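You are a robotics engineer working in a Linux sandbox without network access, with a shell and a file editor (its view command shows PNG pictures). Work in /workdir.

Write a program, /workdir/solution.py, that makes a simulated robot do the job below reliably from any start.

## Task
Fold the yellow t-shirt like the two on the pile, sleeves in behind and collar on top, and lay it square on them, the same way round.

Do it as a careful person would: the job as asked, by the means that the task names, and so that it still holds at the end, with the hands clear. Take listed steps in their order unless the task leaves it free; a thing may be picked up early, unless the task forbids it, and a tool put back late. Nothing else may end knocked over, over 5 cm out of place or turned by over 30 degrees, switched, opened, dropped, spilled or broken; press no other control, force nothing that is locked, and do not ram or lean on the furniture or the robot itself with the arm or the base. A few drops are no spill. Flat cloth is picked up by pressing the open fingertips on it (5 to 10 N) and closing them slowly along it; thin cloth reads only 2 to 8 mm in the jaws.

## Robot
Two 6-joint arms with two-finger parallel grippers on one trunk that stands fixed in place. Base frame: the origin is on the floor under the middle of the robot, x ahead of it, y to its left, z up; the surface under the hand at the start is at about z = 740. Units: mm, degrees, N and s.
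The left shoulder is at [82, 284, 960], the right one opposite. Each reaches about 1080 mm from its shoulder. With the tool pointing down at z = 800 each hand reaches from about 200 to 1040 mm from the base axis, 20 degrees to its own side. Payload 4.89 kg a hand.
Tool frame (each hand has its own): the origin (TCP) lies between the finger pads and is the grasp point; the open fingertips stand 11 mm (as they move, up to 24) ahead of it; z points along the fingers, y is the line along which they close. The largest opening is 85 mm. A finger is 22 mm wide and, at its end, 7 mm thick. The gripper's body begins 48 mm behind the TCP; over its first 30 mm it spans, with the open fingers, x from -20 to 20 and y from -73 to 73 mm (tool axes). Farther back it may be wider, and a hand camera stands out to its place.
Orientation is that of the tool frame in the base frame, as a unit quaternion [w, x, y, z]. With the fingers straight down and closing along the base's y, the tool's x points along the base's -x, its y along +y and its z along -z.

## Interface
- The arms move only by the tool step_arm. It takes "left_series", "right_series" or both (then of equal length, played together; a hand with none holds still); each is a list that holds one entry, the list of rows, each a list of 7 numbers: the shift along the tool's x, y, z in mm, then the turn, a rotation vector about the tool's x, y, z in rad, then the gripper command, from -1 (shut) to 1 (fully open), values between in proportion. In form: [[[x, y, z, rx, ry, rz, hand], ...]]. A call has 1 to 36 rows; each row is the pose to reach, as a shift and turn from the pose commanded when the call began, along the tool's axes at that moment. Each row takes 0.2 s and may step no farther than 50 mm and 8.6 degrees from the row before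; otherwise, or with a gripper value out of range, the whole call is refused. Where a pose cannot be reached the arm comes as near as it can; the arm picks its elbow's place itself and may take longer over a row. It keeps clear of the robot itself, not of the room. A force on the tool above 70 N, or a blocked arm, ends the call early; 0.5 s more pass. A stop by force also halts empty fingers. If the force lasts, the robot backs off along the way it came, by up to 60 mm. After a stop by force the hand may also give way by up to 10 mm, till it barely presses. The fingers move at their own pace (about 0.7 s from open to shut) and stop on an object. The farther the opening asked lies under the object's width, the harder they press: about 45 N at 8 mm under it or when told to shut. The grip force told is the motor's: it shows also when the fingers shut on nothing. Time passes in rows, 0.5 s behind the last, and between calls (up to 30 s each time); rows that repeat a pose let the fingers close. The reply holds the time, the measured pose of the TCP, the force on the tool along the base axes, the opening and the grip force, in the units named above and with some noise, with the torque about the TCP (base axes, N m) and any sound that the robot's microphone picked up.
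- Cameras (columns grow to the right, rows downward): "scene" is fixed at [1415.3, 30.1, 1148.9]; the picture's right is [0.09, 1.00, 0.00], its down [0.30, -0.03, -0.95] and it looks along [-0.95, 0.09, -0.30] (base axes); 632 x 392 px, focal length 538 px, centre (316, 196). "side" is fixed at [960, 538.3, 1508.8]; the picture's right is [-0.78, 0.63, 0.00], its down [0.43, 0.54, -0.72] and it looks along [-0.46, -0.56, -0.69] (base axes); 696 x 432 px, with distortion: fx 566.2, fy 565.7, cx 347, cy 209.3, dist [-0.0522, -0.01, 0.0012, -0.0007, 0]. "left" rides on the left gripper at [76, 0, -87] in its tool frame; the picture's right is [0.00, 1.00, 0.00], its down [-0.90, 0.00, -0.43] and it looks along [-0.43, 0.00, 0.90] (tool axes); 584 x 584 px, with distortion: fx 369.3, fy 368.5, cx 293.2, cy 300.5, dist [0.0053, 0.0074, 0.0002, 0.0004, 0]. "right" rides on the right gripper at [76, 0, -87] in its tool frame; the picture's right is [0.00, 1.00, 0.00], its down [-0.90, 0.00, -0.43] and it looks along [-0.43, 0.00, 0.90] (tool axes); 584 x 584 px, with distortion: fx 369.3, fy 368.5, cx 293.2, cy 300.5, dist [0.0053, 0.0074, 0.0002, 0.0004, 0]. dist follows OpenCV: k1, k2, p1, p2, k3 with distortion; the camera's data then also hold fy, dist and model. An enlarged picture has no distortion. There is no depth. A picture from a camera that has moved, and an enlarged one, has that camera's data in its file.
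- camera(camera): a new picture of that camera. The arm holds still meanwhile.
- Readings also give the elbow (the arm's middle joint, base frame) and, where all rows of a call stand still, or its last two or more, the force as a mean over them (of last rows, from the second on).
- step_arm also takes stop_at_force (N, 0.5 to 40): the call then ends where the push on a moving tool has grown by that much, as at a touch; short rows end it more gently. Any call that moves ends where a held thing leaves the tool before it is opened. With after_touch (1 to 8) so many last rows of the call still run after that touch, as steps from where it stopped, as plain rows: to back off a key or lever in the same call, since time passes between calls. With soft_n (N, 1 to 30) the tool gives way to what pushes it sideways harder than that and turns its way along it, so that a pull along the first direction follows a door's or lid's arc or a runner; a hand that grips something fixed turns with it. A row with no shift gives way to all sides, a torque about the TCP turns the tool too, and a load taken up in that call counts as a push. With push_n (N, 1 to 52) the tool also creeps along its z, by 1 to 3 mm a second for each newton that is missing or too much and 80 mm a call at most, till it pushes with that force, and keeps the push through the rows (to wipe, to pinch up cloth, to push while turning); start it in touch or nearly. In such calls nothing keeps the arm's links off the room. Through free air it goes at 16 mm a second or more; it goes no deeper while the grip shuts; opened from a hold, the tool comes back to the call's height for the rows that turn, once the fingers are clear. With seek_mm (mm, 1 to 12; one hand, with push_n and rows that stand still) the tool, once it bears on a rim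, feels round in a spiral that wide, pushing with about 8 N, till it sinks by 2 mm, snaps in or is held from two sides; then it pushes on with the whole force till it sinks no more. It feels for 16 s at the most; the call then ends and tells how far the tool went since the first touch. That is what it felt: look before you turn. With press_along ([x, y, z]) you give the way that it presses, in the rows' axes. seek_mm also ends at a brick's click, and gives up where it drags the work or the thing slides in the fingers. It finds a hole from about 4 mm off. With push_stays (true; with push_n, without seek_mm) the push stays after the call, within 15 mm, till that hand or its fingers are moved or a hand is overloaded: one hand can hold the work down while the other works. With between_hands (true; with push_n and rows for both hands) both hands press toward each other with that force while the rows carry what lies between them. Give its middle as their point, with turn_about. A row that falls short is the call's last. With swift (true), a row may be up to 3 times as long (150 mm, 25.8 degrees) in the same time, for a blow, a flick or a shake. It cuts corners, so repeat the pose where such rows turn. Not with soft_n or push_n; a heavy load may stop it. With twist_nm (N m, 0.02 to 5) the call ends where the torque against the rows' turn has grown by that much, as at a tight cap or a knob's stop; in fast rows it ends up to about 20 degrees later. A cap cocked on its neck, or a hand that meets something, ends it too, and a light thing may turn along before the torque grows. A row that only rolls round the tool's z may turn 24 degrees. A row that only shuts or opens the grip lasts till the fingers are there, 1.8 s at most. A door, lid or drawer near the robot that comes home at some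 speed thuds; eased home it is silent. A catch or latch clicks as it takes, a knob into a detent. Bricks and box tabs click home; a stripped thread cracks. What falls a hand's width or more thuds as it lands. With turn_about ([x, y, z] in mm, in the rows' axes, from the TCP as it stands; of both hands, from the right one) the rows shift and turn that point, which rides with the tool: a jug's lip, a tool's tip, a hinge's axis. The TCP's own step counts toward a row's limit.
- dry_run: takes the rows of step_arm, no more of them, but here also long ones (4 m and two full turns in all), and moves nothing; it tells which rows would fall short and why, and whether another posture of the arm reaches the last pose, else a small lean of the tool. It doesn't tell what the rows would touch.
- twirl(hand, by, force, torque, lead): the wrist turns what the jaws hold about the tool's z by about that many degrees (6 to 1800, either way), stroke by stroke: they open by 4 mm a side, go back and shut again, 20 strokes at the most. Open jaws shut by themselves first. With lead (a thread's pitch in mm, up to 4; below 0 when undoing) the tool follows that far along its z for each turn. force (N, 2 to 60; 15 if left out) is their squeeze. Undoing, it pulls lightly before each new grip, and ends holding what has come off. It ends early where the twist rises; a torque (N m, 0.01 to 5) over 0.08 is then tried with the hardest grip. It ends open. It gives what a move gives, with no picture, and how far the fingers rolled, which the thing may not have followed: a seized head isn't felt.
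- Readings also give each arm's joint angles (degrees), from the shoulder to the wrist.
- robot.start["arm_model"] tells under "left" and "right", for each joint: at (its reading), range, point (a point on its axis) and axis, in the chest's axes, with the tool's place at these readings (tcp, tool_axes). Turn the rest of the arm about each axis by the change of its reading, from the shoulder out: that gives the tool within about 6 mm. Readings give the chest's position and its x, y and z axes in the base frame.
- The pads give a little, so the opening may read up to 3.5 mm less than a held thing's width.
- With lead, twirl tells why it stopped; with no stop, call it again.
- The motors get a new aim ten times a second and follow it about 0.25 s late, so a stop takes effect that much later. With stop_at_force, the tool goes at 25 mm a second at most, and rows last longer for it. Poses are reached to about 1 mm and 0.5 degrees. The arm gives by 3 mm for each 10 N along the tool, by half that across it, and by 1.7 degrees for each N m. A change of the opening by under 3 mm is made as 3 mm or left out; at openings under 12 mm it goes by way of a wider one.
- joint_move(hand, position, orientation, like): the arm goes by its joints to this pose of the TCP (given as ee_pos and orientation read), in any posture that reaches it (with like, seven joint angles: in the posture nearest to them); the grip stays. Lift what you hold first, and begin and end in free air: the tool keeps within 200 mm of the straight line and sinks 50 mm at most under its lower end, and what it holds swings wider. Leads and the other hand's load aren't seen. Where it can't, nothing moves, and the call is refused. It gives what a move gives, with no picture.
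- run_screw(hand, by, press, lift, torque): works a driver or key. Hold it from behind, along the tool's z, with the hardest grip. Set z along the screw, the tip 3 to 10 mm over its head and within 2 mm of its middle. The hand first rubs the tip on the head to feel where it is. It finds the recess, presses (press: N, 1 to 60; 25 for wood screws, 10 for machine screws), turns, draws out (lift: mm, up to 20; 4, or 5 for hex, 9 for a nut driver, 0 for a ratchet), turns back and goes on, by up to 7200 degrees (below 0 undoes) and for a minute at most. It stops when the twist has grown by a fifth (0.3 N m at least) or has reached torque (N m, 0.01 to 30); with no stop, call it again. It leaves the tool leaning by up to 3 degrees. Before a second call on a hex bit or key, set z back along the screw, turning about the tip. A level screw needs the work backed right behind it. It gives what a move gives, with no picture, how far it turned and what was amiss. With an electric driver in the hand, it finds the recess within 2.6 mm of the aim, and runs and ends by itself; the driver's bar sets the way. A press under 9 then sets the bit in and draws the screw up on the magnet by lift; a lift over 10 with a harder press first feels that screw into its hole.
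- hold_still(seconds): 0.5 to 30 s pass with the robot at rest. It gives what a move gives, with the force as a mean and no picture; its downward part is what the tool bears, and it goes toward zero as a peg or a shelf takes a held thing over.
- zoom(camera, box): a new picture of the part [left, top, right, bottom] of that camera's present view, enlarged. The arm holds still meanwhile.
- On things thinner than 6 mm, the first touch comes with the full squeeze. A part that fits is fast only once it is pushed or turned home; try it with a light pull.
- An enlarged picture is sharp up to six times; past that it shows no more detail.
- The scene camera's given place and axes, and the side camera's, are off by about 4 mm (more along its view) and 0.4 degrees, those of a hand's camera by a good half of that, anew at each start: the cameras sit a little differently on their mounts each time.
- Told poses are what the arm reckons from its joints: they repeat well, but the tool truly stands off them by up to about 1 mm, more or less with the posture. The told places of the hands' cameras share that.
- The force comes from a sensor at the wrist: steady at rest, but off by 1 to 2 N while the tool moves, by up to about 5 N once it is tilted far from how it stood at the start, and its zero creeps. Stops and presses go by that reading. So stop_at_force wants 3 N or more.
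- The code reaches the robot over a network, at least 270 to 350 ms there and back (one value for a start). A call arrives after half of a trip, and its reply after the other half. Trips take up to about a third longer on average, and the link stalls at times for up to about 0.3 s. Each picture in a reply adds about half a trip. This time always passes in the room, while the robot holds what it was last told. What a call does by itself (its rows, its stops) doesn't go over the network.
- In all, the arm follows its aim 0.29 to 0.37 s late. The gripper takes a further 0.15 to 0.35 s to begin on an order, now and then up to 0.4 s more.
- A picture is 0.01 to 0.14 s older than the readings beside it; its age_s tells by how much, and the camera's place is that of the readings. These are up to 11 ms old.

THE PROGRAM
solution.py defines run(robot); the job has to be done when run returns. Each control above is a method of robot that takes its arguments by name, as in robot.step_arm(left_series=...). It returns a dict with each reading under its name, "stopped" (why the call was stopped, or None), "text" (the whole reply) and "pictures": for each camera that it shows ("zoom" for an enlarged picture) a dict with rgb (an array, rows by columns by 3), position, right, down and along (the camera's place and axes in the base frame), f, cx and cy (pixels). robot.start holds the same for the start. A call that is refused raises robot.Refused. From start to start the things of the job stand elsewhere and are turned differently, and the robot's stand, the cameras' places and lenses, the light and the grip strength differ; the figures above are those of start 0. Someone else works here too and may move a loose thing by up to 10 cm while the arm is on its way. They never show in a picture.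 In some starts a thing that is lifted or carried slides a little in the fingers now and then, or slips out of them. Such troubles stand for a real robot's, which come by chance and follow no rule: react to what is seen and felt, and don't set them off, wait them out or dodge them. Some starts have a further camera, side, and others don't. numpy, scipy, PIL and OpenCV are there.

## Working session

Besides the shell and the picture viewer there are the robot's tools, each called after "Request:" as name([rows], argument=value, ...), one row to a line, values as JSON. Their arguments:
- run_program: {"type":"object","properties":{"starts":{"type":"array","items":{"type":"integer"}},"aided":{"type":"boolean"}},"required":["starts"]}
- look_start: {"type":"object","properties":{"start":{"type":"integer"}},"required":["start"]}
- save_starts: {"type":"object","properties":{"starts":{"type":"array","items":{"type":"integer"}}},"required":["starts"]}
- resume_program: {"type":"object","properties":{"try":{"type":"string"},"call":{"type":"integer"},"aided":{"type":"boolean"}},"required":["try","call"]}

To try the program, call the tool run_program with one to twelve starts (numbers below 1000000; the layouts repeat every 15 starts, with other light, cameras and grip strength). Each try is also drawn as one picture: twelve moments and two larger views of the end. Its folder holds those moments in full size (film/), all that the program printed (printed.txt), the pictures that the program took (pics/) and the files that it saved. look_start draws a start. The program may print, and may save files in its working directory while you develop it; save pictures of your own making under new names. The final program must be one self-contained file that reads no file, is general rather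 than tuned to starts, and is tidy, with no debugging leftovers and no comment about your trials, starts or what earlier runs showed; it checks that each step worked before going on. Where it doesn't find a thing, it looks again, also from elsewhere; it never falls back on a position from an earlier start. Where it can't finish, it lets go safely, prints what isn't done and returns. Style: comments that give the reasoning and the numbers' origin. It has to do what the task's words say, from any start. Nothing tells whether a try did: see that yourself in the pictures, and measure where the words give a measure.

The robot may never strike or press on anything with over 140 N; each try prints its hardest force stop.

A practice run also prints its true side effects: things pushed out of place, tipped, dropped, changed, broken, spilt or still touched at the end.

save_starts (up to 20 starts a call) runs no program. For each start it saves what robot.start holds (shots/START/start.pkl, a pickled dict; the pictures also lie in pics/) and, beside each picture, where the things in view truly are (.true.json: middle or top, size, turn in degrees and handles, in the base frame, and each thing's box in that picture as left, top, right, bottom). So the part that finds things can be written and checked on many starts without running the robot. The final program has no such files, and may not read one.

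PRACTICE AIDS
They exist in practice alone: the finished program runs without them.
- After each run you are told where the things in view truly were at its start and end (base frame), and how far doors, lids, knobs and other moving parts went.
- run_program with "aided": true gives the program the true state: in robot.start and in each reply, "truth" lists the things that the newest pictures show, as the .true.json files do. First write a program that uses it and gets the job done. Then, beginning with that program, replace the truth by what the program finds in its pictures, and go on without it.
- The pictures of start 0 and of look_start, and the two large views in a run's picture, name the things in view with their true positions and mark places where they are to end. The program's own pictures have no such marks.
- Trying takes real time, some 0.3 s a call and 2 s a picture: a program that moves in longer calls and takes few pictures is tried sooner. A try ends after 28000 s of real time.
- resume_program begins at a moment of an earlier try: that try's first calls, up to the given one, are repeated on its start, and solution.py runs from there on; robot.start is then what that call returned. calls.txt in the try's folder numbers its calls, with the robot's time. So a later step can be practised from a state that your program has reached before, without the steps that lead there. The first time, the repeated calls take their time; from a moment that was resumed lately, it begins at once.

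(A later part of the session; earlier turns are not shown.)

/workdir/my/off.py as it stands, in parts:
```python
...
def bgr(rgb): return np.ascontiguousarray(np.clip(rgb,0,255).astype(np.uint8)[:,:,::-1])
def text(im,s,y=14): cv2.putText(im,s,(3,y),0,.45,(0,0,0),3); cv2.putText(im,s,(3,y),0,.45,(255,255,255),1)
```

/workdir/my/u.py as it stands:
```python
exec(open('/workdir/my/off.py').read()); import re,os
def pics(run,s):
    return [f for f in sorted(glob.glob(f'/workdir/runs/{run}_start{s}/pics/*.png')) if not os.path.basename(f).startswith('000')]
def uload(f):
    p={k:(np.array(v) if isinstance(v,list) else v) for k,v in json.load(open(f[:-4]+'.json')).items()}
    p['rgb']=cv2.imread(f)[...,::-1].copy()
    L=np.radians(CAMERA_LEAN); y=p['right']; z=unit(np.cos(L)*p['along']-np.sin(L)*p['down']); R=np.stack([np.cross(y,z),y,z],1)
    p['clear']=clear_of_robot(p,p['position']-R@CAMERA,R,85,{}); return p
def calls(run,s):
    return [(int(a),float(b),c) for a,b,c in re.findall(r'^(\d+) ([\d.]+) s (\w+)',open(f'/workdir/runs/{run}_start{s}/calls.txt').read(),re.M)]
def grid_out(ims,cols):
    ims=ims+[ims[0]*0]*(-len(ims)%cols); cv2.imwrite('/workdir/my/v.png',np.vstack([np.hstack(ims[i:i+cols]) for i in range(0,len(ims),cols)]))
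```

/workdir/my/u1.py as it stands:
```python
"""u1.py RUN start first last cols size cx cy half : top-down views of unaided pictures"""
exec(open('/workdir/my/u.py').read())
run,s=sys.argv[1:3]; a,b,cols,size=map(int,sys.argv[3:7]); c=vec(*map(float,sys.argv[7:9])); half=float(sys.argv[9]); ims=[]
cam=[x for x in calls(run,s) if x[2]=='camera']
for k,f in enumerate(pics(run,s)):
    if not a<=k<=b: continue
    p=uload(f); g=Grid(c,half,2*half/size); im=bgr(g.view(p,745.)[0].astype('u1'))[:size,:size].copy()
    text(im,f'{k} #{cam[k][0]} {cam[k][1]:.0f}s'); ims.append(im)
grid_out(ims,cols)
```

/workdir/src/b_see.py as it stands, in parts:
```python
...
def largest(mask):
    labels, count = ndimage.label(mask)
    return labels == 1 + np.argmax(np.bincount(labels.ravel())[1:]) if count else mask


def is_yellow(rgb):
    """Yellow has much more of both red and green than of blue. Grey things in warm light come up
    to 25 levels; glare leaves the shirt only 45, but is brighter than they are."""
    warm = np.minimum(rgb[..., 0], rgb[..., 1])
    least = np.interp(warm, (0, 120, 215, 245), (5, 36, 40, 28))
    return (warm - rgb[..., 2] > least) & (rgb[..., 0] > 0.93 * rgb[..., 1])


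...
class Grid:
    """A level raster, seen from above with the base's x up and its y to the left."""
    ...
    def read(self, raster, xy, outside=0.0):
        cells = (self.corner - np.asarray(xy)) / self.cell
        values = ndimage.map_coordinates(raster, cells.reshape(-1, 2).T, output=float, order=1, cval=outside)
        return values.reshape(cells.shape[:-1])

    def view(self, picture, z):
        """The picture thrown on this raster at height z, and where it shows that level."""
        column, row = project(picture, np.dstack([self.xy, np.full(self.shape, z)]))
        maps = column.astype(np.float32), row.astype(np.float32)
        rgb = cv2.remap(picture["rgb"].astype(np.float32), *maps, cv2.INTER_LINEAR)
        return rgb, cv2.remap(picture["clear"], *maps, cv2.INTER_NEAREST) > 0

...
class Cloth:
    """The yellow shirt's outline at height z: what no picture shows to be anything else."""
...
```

View /workdir/my/v.png

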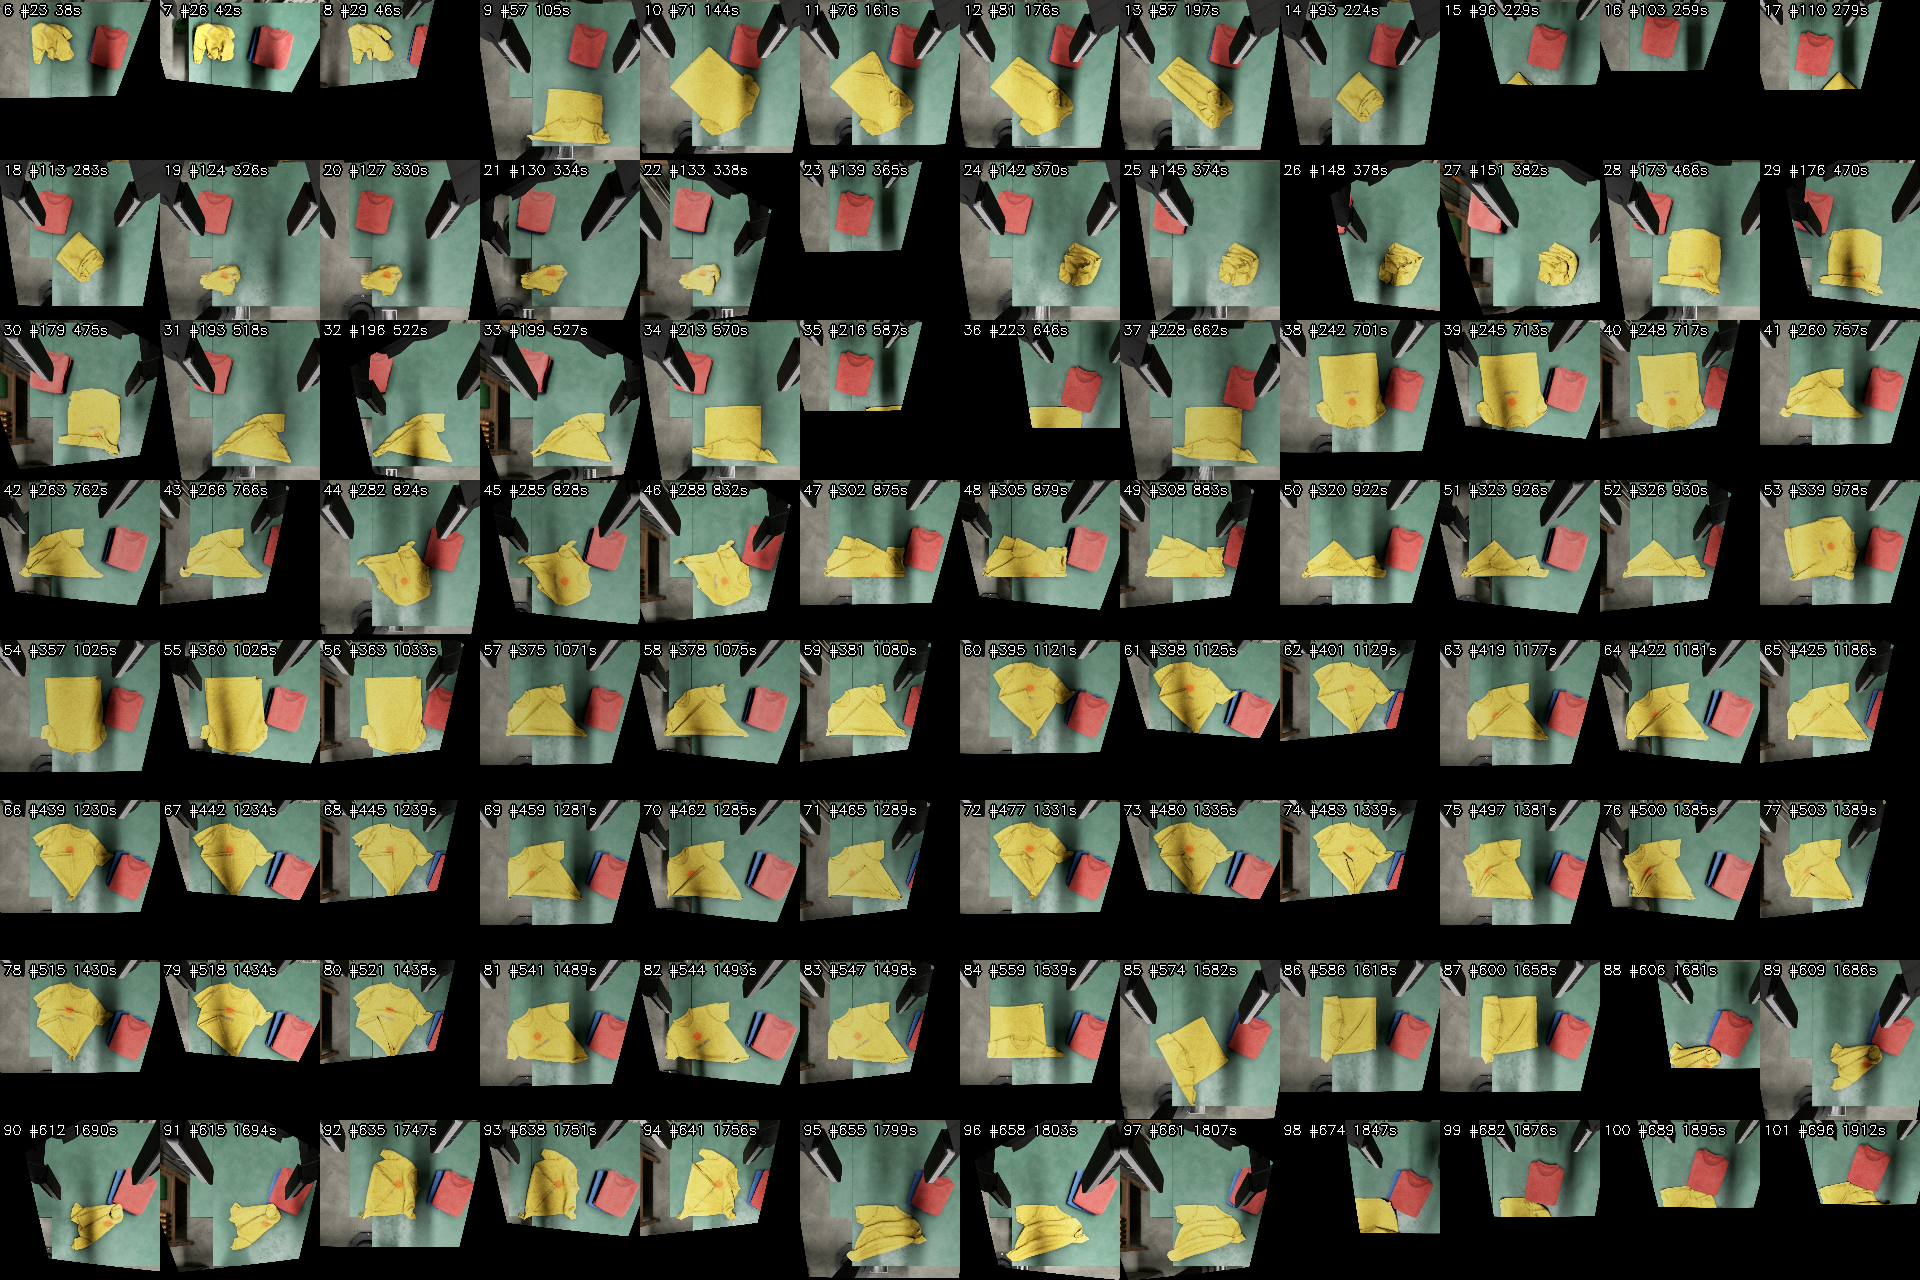

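```bash
cd /workdir; python my/u1.py 023 132 6 113 12 160 620 -300 450; cp my/v.png my/v1.png;  python my/u1.py 023 122 6 125 12 160 580 -230 450; cp my/v.png my/v2.png; python my/u1.py 023 123 6 125 12 160 620 -330 450
```

```text
(no output)
```

View /workdir/my/v1.png

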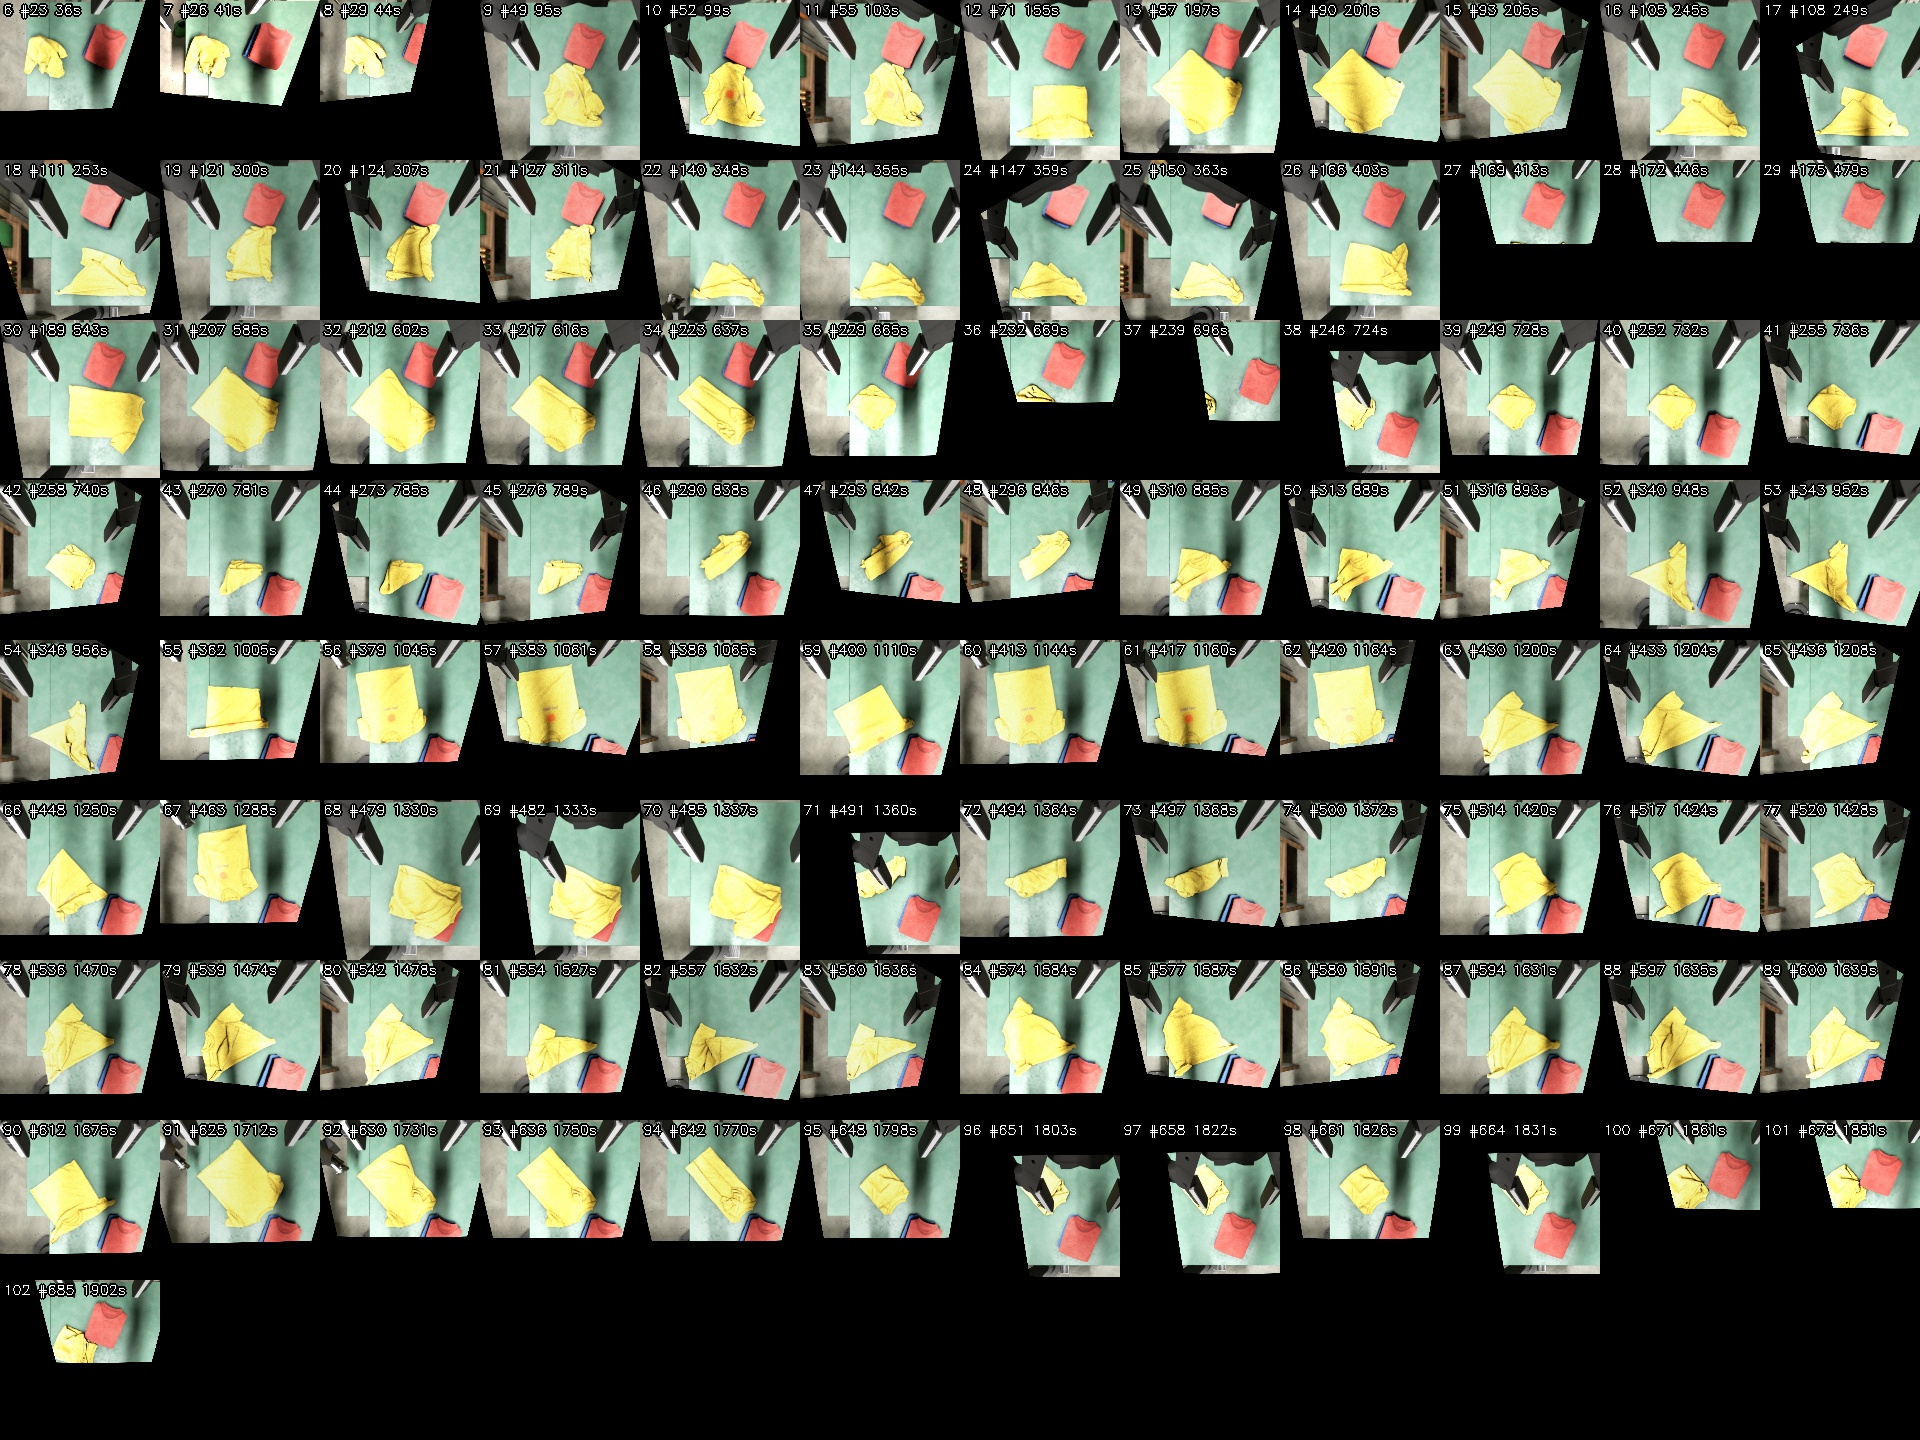

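View /workdir/my/v2.png

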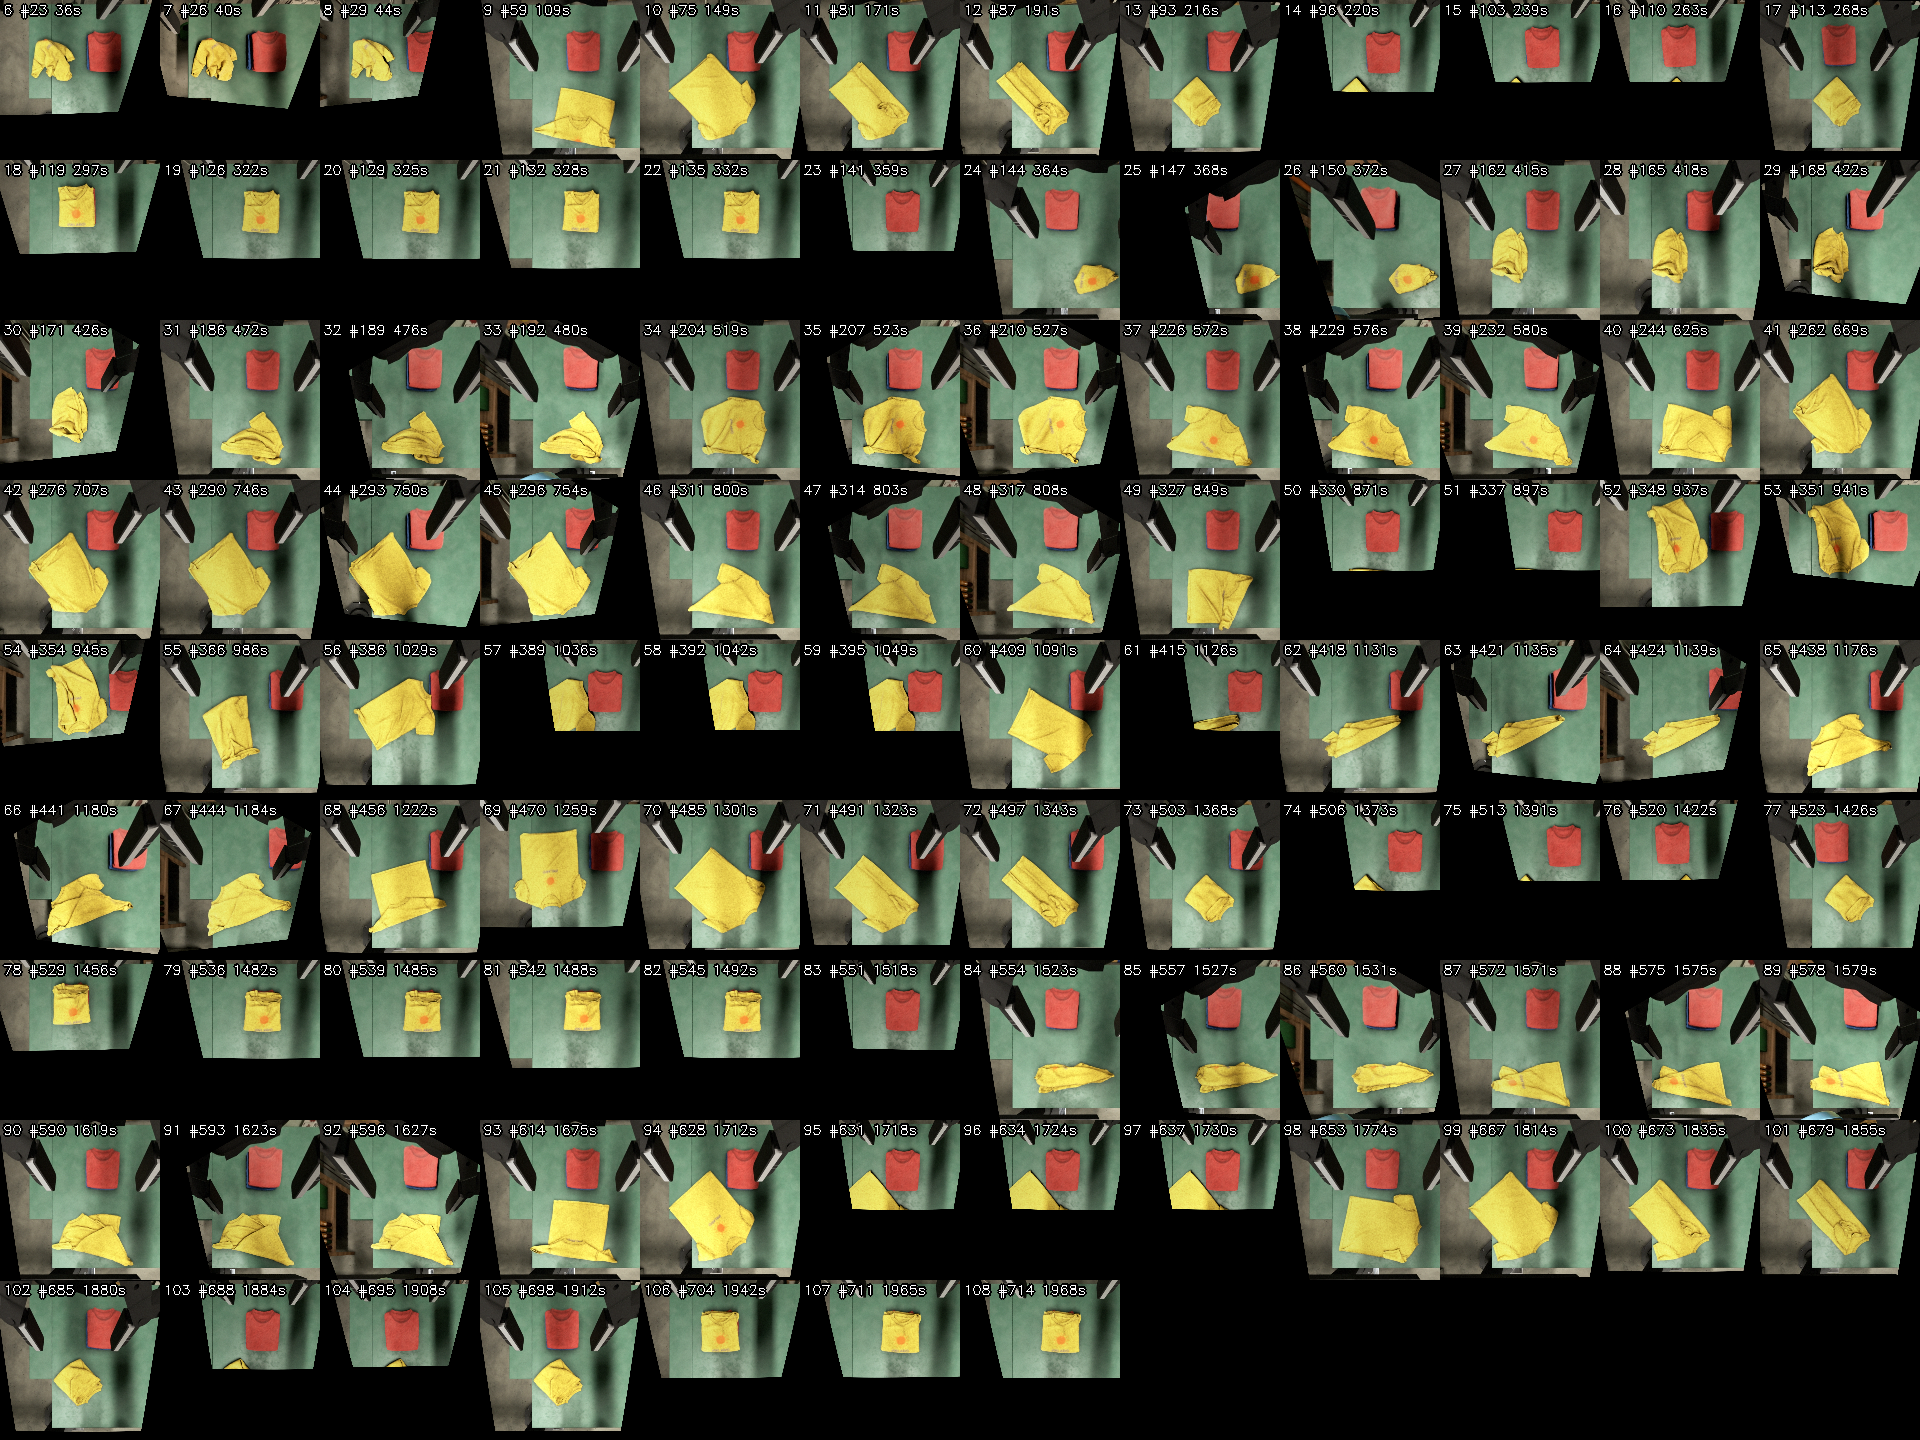

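View /workdir/my/v.png

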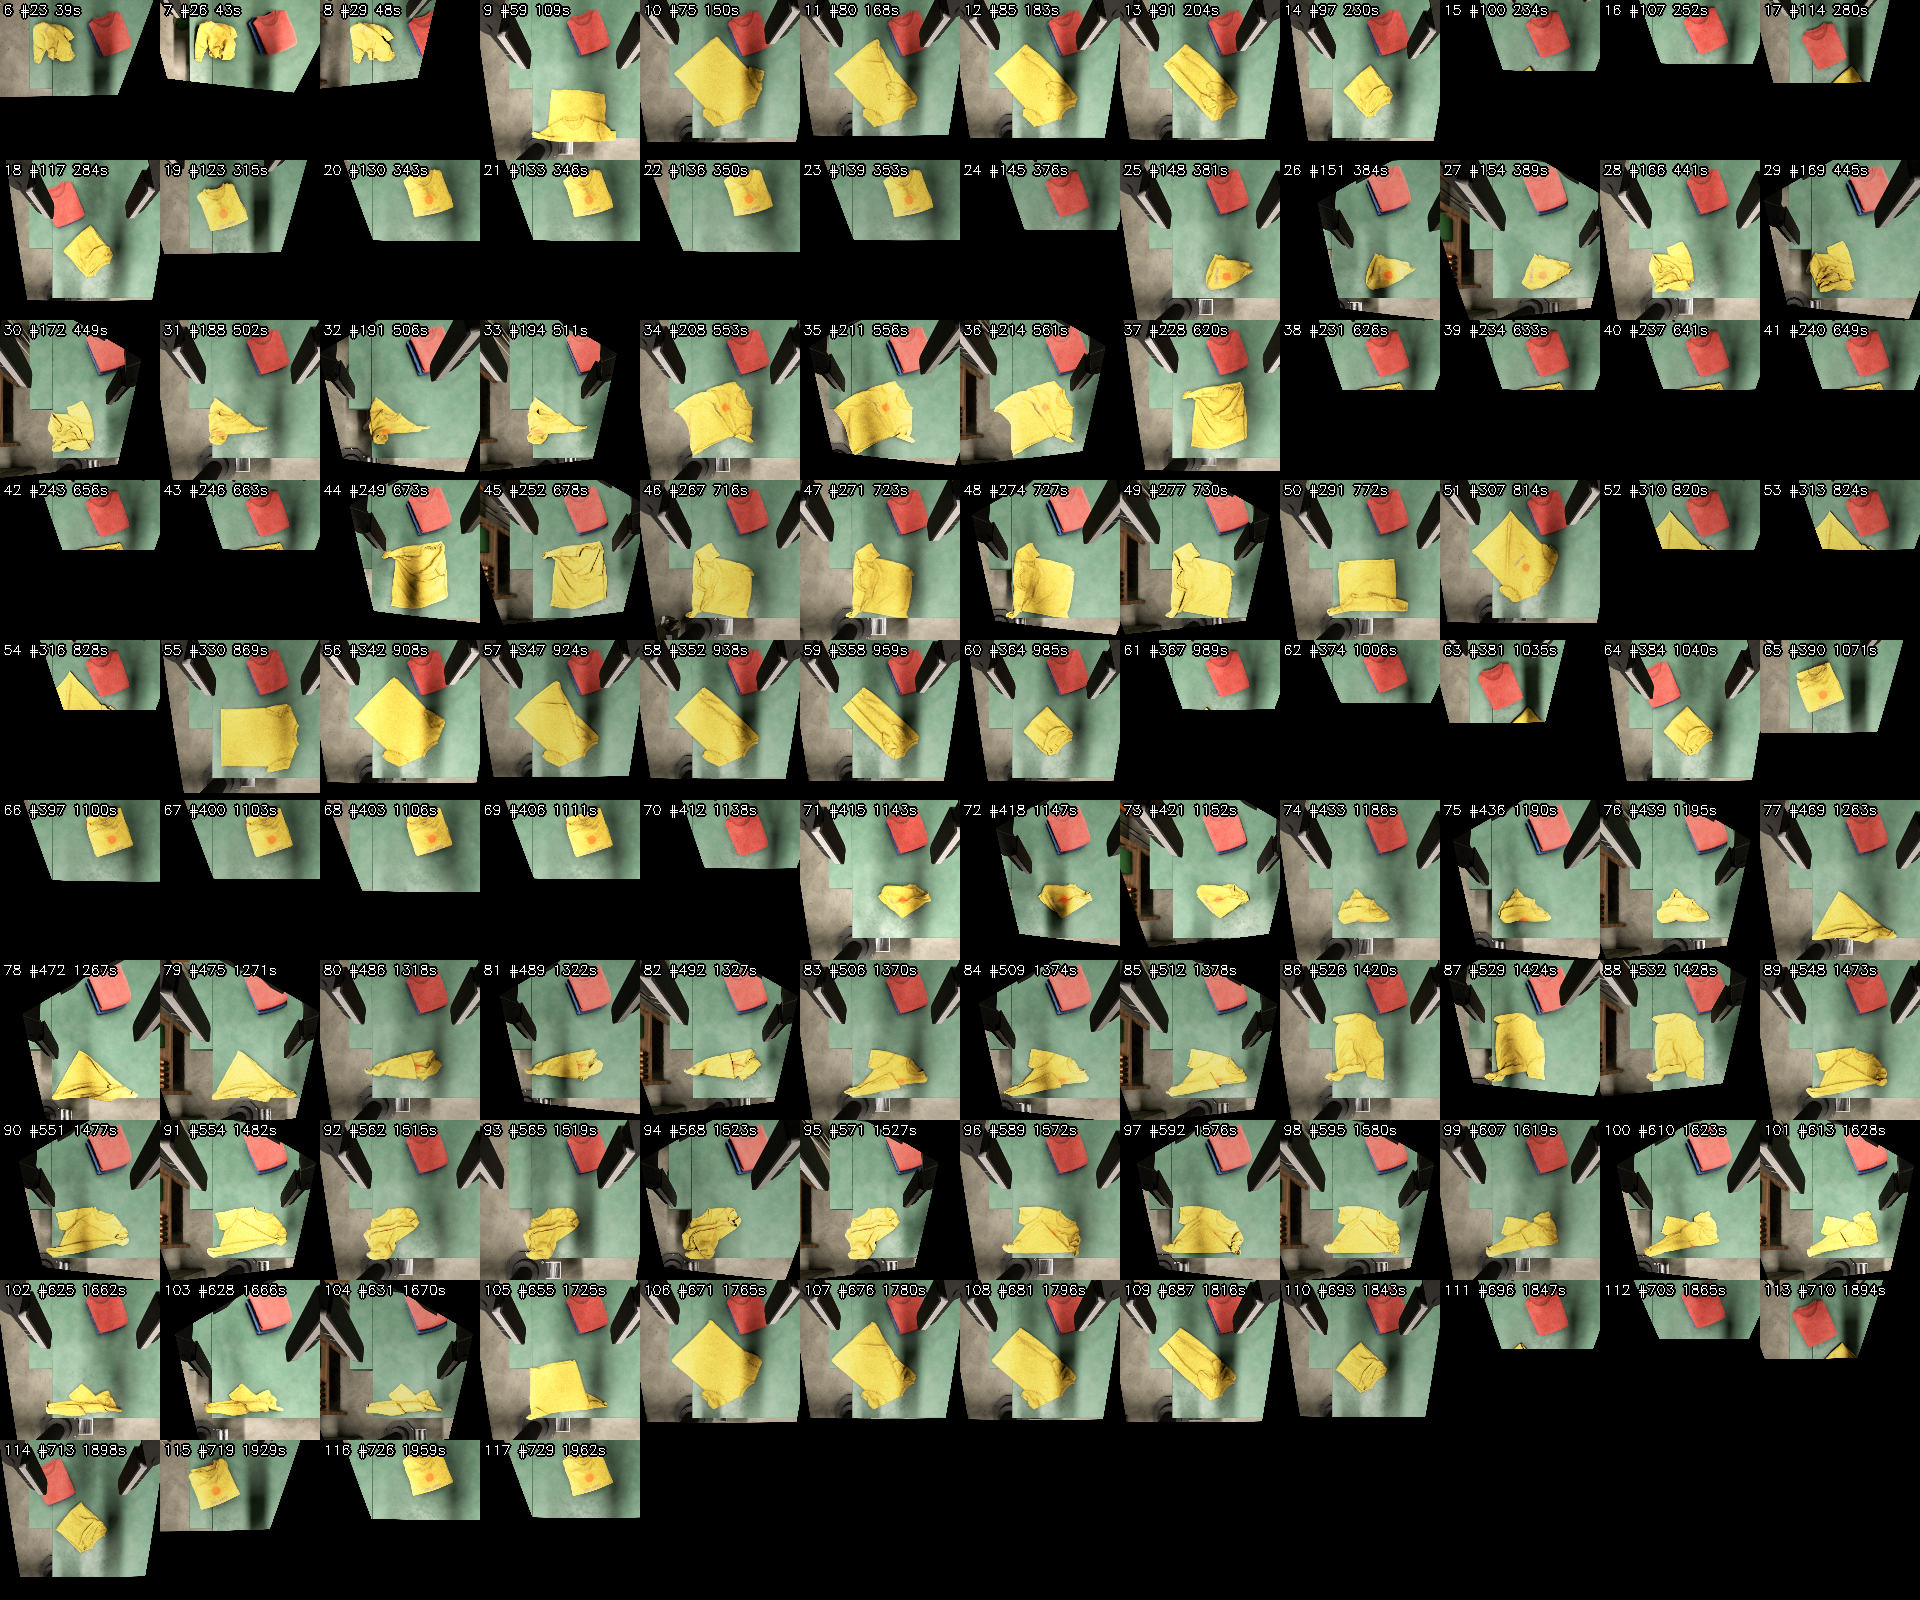

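```bash
cd /workdir; python my/u1.py 023 120 6 60 12 160 620 30 450; cp my/v.png my/a1.png; python my/u1.py 023 125 6 60 12 160 600 -100 450; cp my/v.png my/a2.png; python my/u1.py 023 130 6 60 12 160 600 -100 450; cp my/v.png my/a3.png;  python my/u1.py 023 133 6 70 12 160 560 50 480; cp my/v.png my/a4.png; python -c "
import cv2,numpy as np
cv2.imwrite('my/v1.png',np.vstack([cv2.imread(f'my/a{k}.png') for k in (1,2,3)]))
cv2.imwrite('my/v2.png',cv2.imread('my/a4.png'))"
```

```text
(no output)
```

View /workdir/my/v1.png

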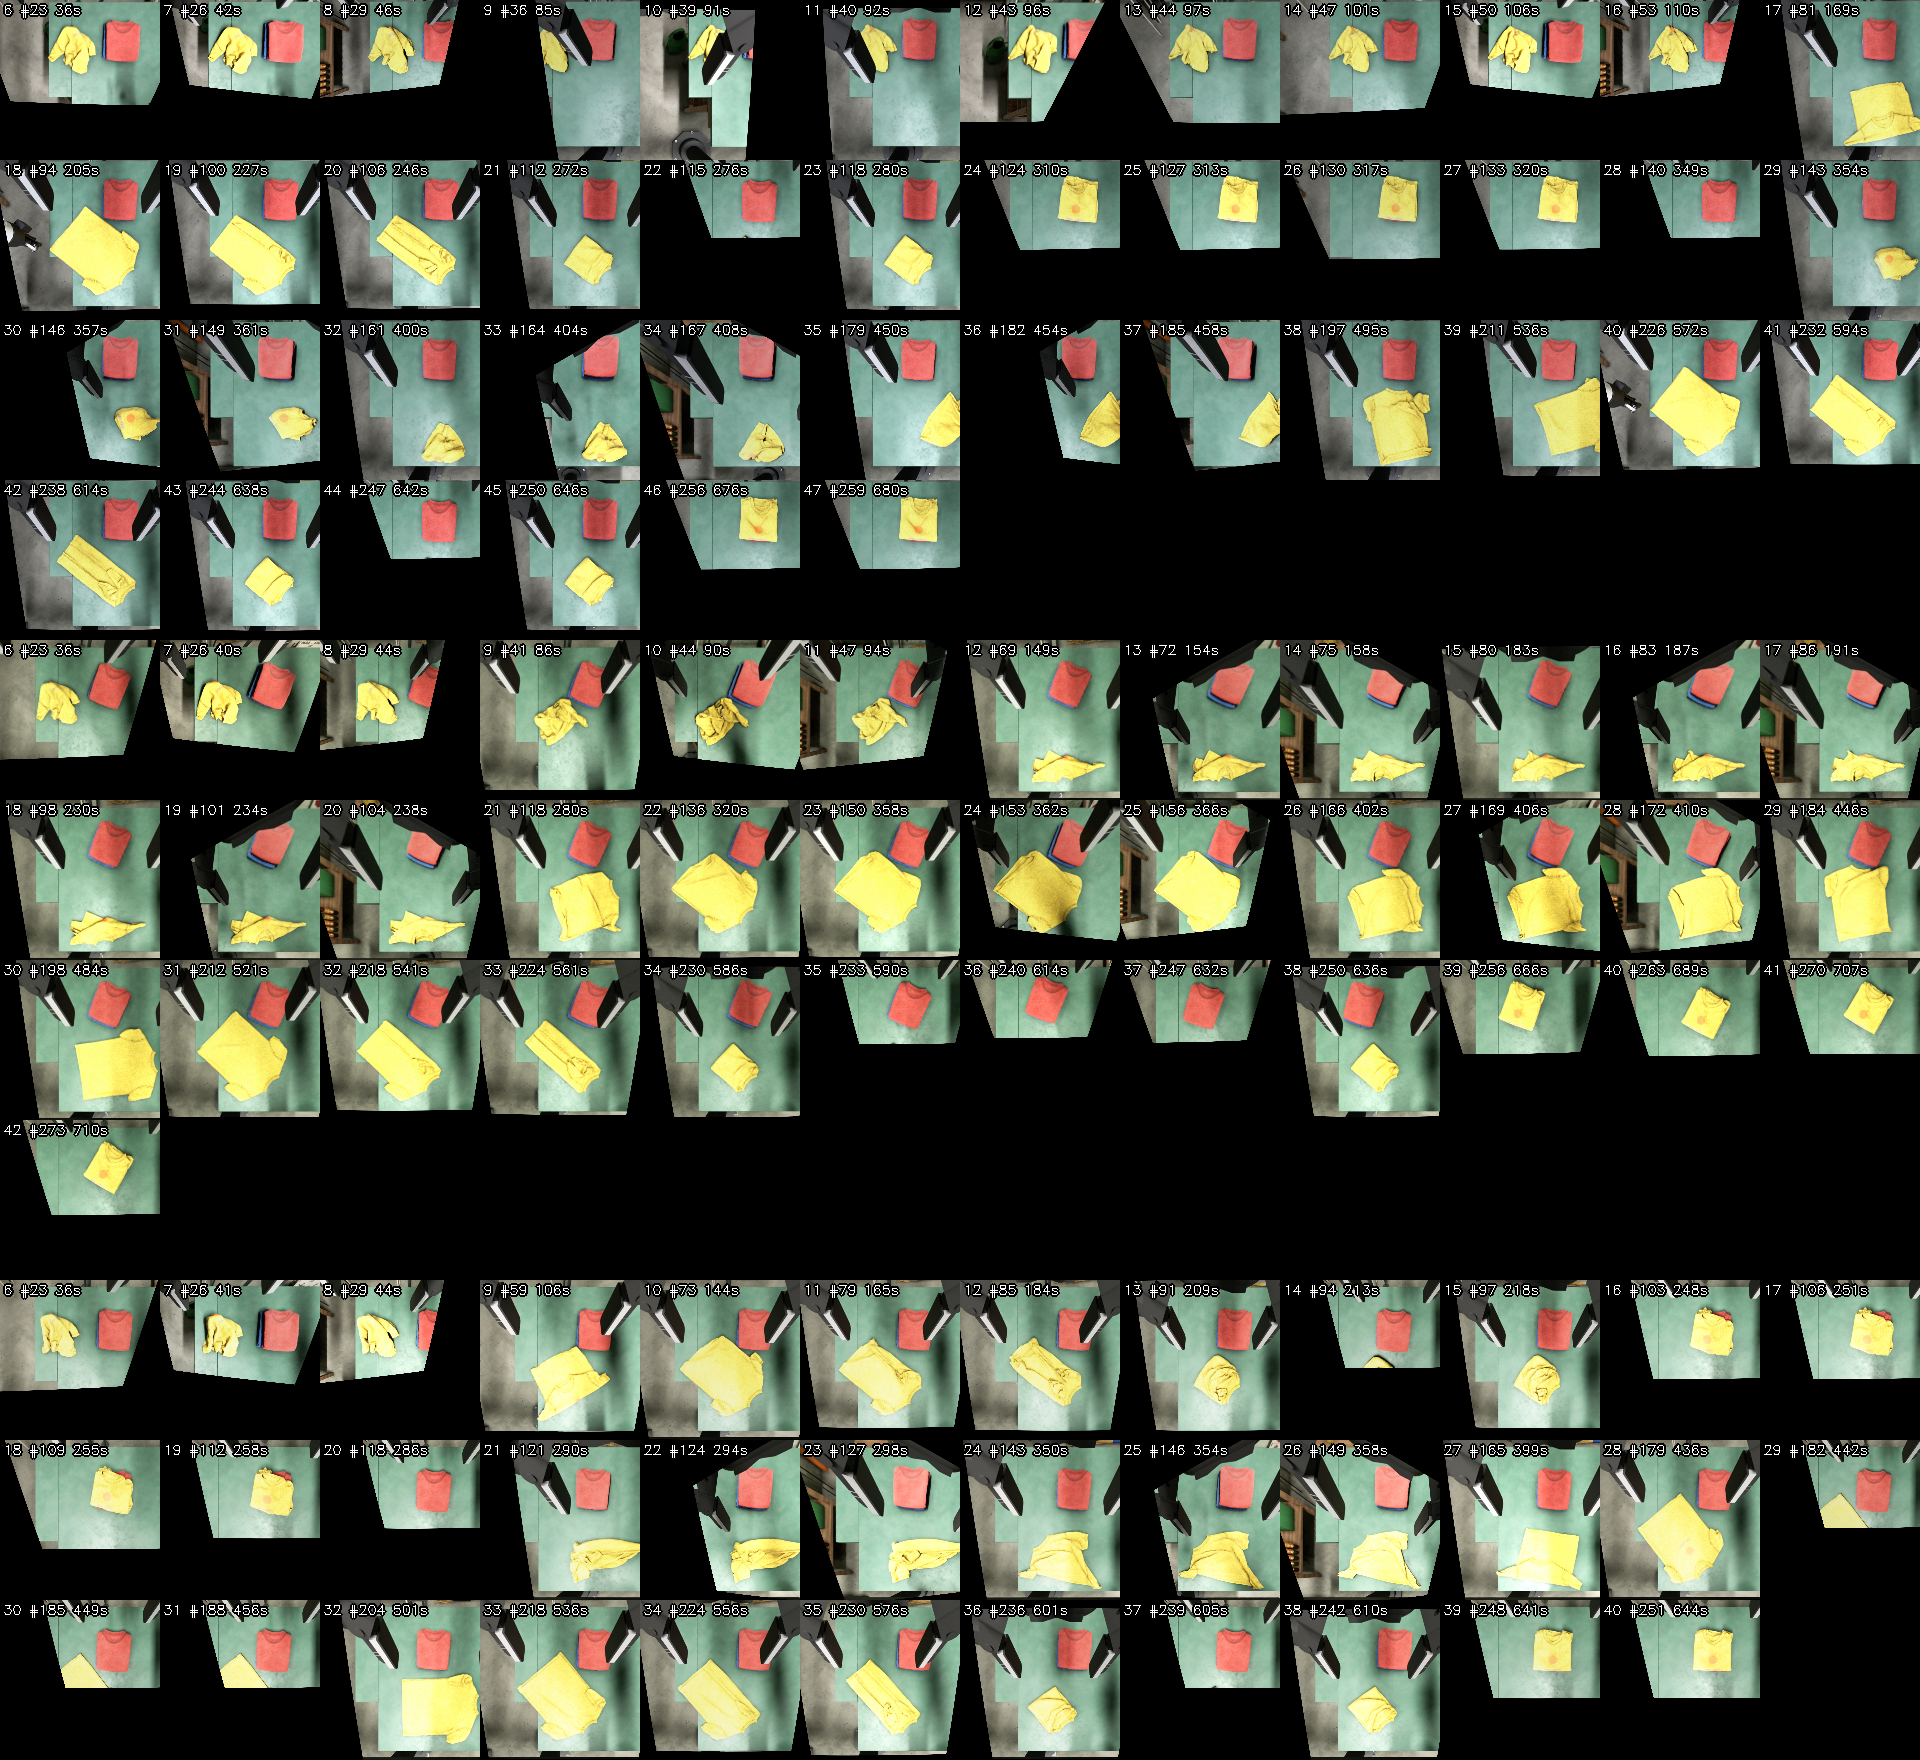

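View /workdir/my/v2.png

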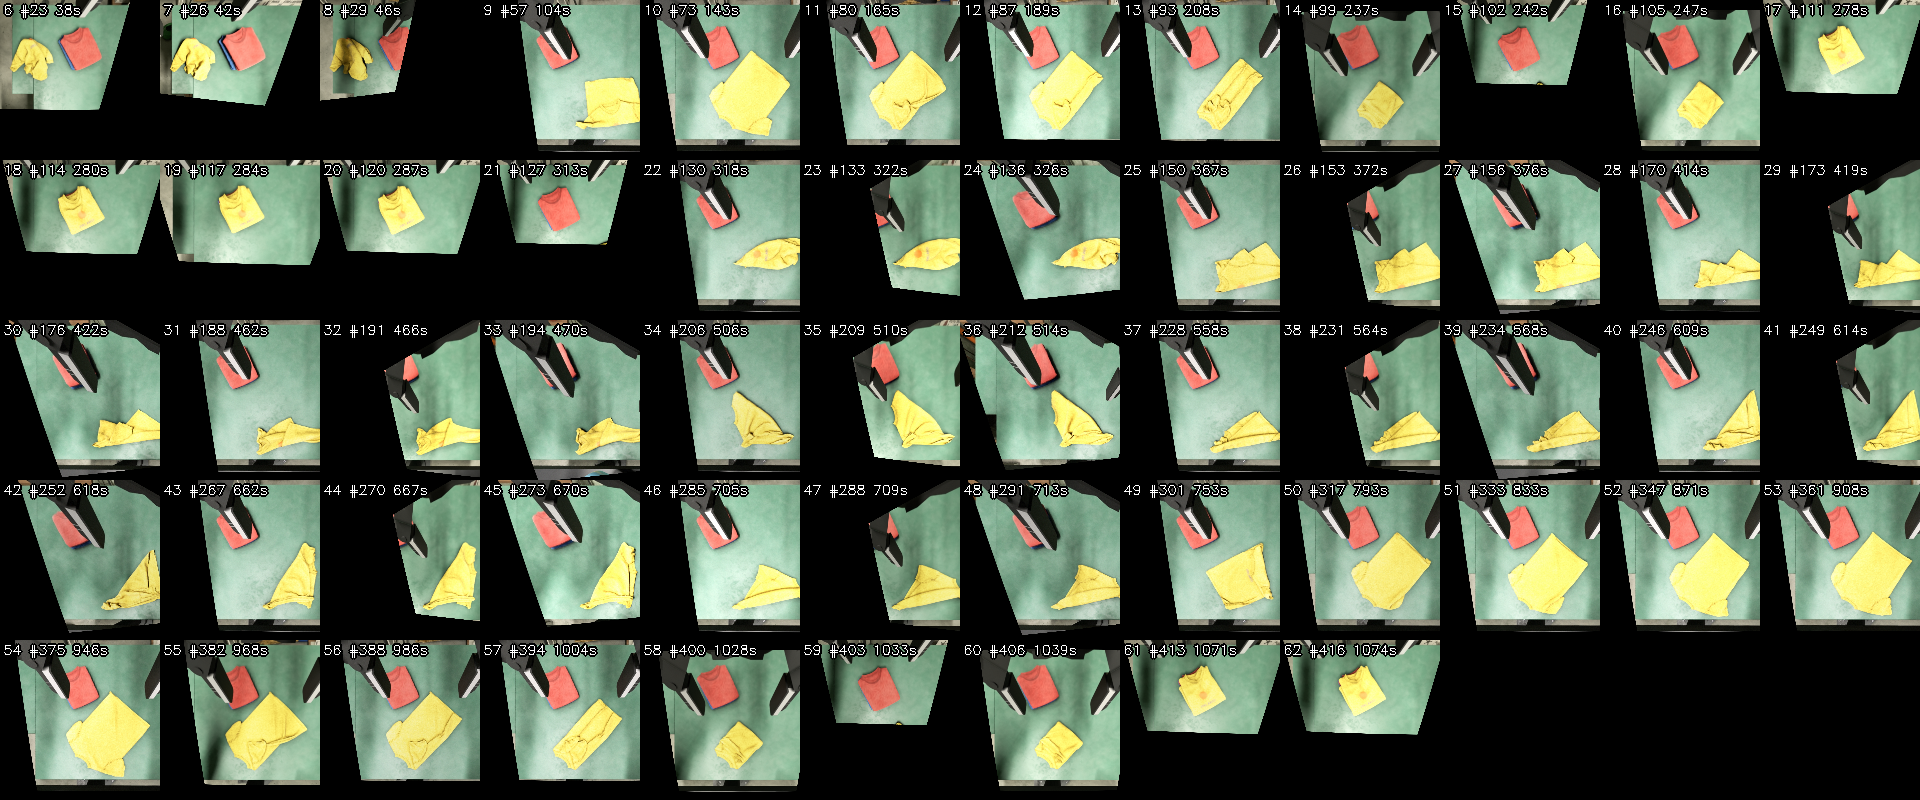

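```bash
cd /workdir; cat > my/u3.py <<'EOF'
"""u3.py RUN cols size half s:k,k,k s:k ... : shirt-centred views, collar up"""
exec(open('/workdir/my/u.py').read())
def cl(p,z):
    g=Grid(p['position'][:2],600,5.); rgb,seen=g.view(p,z); c=g.xy[largest(is_yellow(rgb)&seen)].mean(0); return Cloth(Grid(c,400,2.),[p],z)
if __name__=='__main__':
  run=sys.argv[1]; cols,size,half=map(int,sys.argv[2:5]); ims=[]
  for a in sys.argv[5:]:
    s,ks=a.split(':'); P=pics(run,s)
    for k in ks.split(','):
        top=k[-1]=='t'; p=uload(P[int(k.strip('t'))]); z=795. if top else 750.; c=cl(p,z); g=Grid(c.centre,half,2*half/size); rgb=g.view(p,z)[0]
        m=is_yellow(rgb); l=rgb[...,0]+rgb[...,1]; md=np.median(l[m]); rgb=rgb*np.clip((1+2.2*(l/md-1))/(l/md+1e-6),0.2,1.3)[...,None]**m[...,None]*(400/md)
        im=bgr(rgb)[:size,:size].copy(); text(im,s+' '+k); ims.append(im)
  grid_out(ims,cols)
EOF
python my/u3.py 023 6 310 150 120:21,25t,43,47t 122:13,20t,73,80t,102,108t 123:14,21t,60,67t,110,117t 125:34,42t 130:13,17t,36,40t 133:14,18t,58,62t 128:14 132:35,95; for s in 124 127 129 131; do echo $s $(grep camera runs/023_start$s/calls.txt | awk '{printf "%d:%d ", NR-1, $2}'); done
```

```text
124 0:4 1:4 2:9 3:9 4:15 5:25 6:39 7:43 8:47 9:116 10:159 11:177 12:192 13:215 14:242 15:247 16:266 17:297 18:302 19:332 20:364 21:367
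127 0:3 1:4 2:8 3:8 4:14 5:25 6:38 7:42 8:46 9:100 10:104 11:109 12:145 13:149 14:155 15:200 16:204 17:210 18:253 19:257 20:264 21:305 22:346 23:367 24:386 25:411 26:415 27:420 28:450 29:454
129 0:3 1:4 2:8 3:8 4:14 5:24 6:37 7:42 8:47 9:109 10:147 11:163 12:177 13:199 14:224 15:229 16:259 17:264 18:296 19:326 20:329
131 0:4 1:4 2:8 3:9 4:14 5:24 6:36 7:40 8:45 9:95 10:101 11:106 12:158 13:162 14:166 15:206 16:249 17:255 18:262 19:270 20:312 21:363 22:384 23:405 24:429 25:434 26:439 27:465 28:468
```

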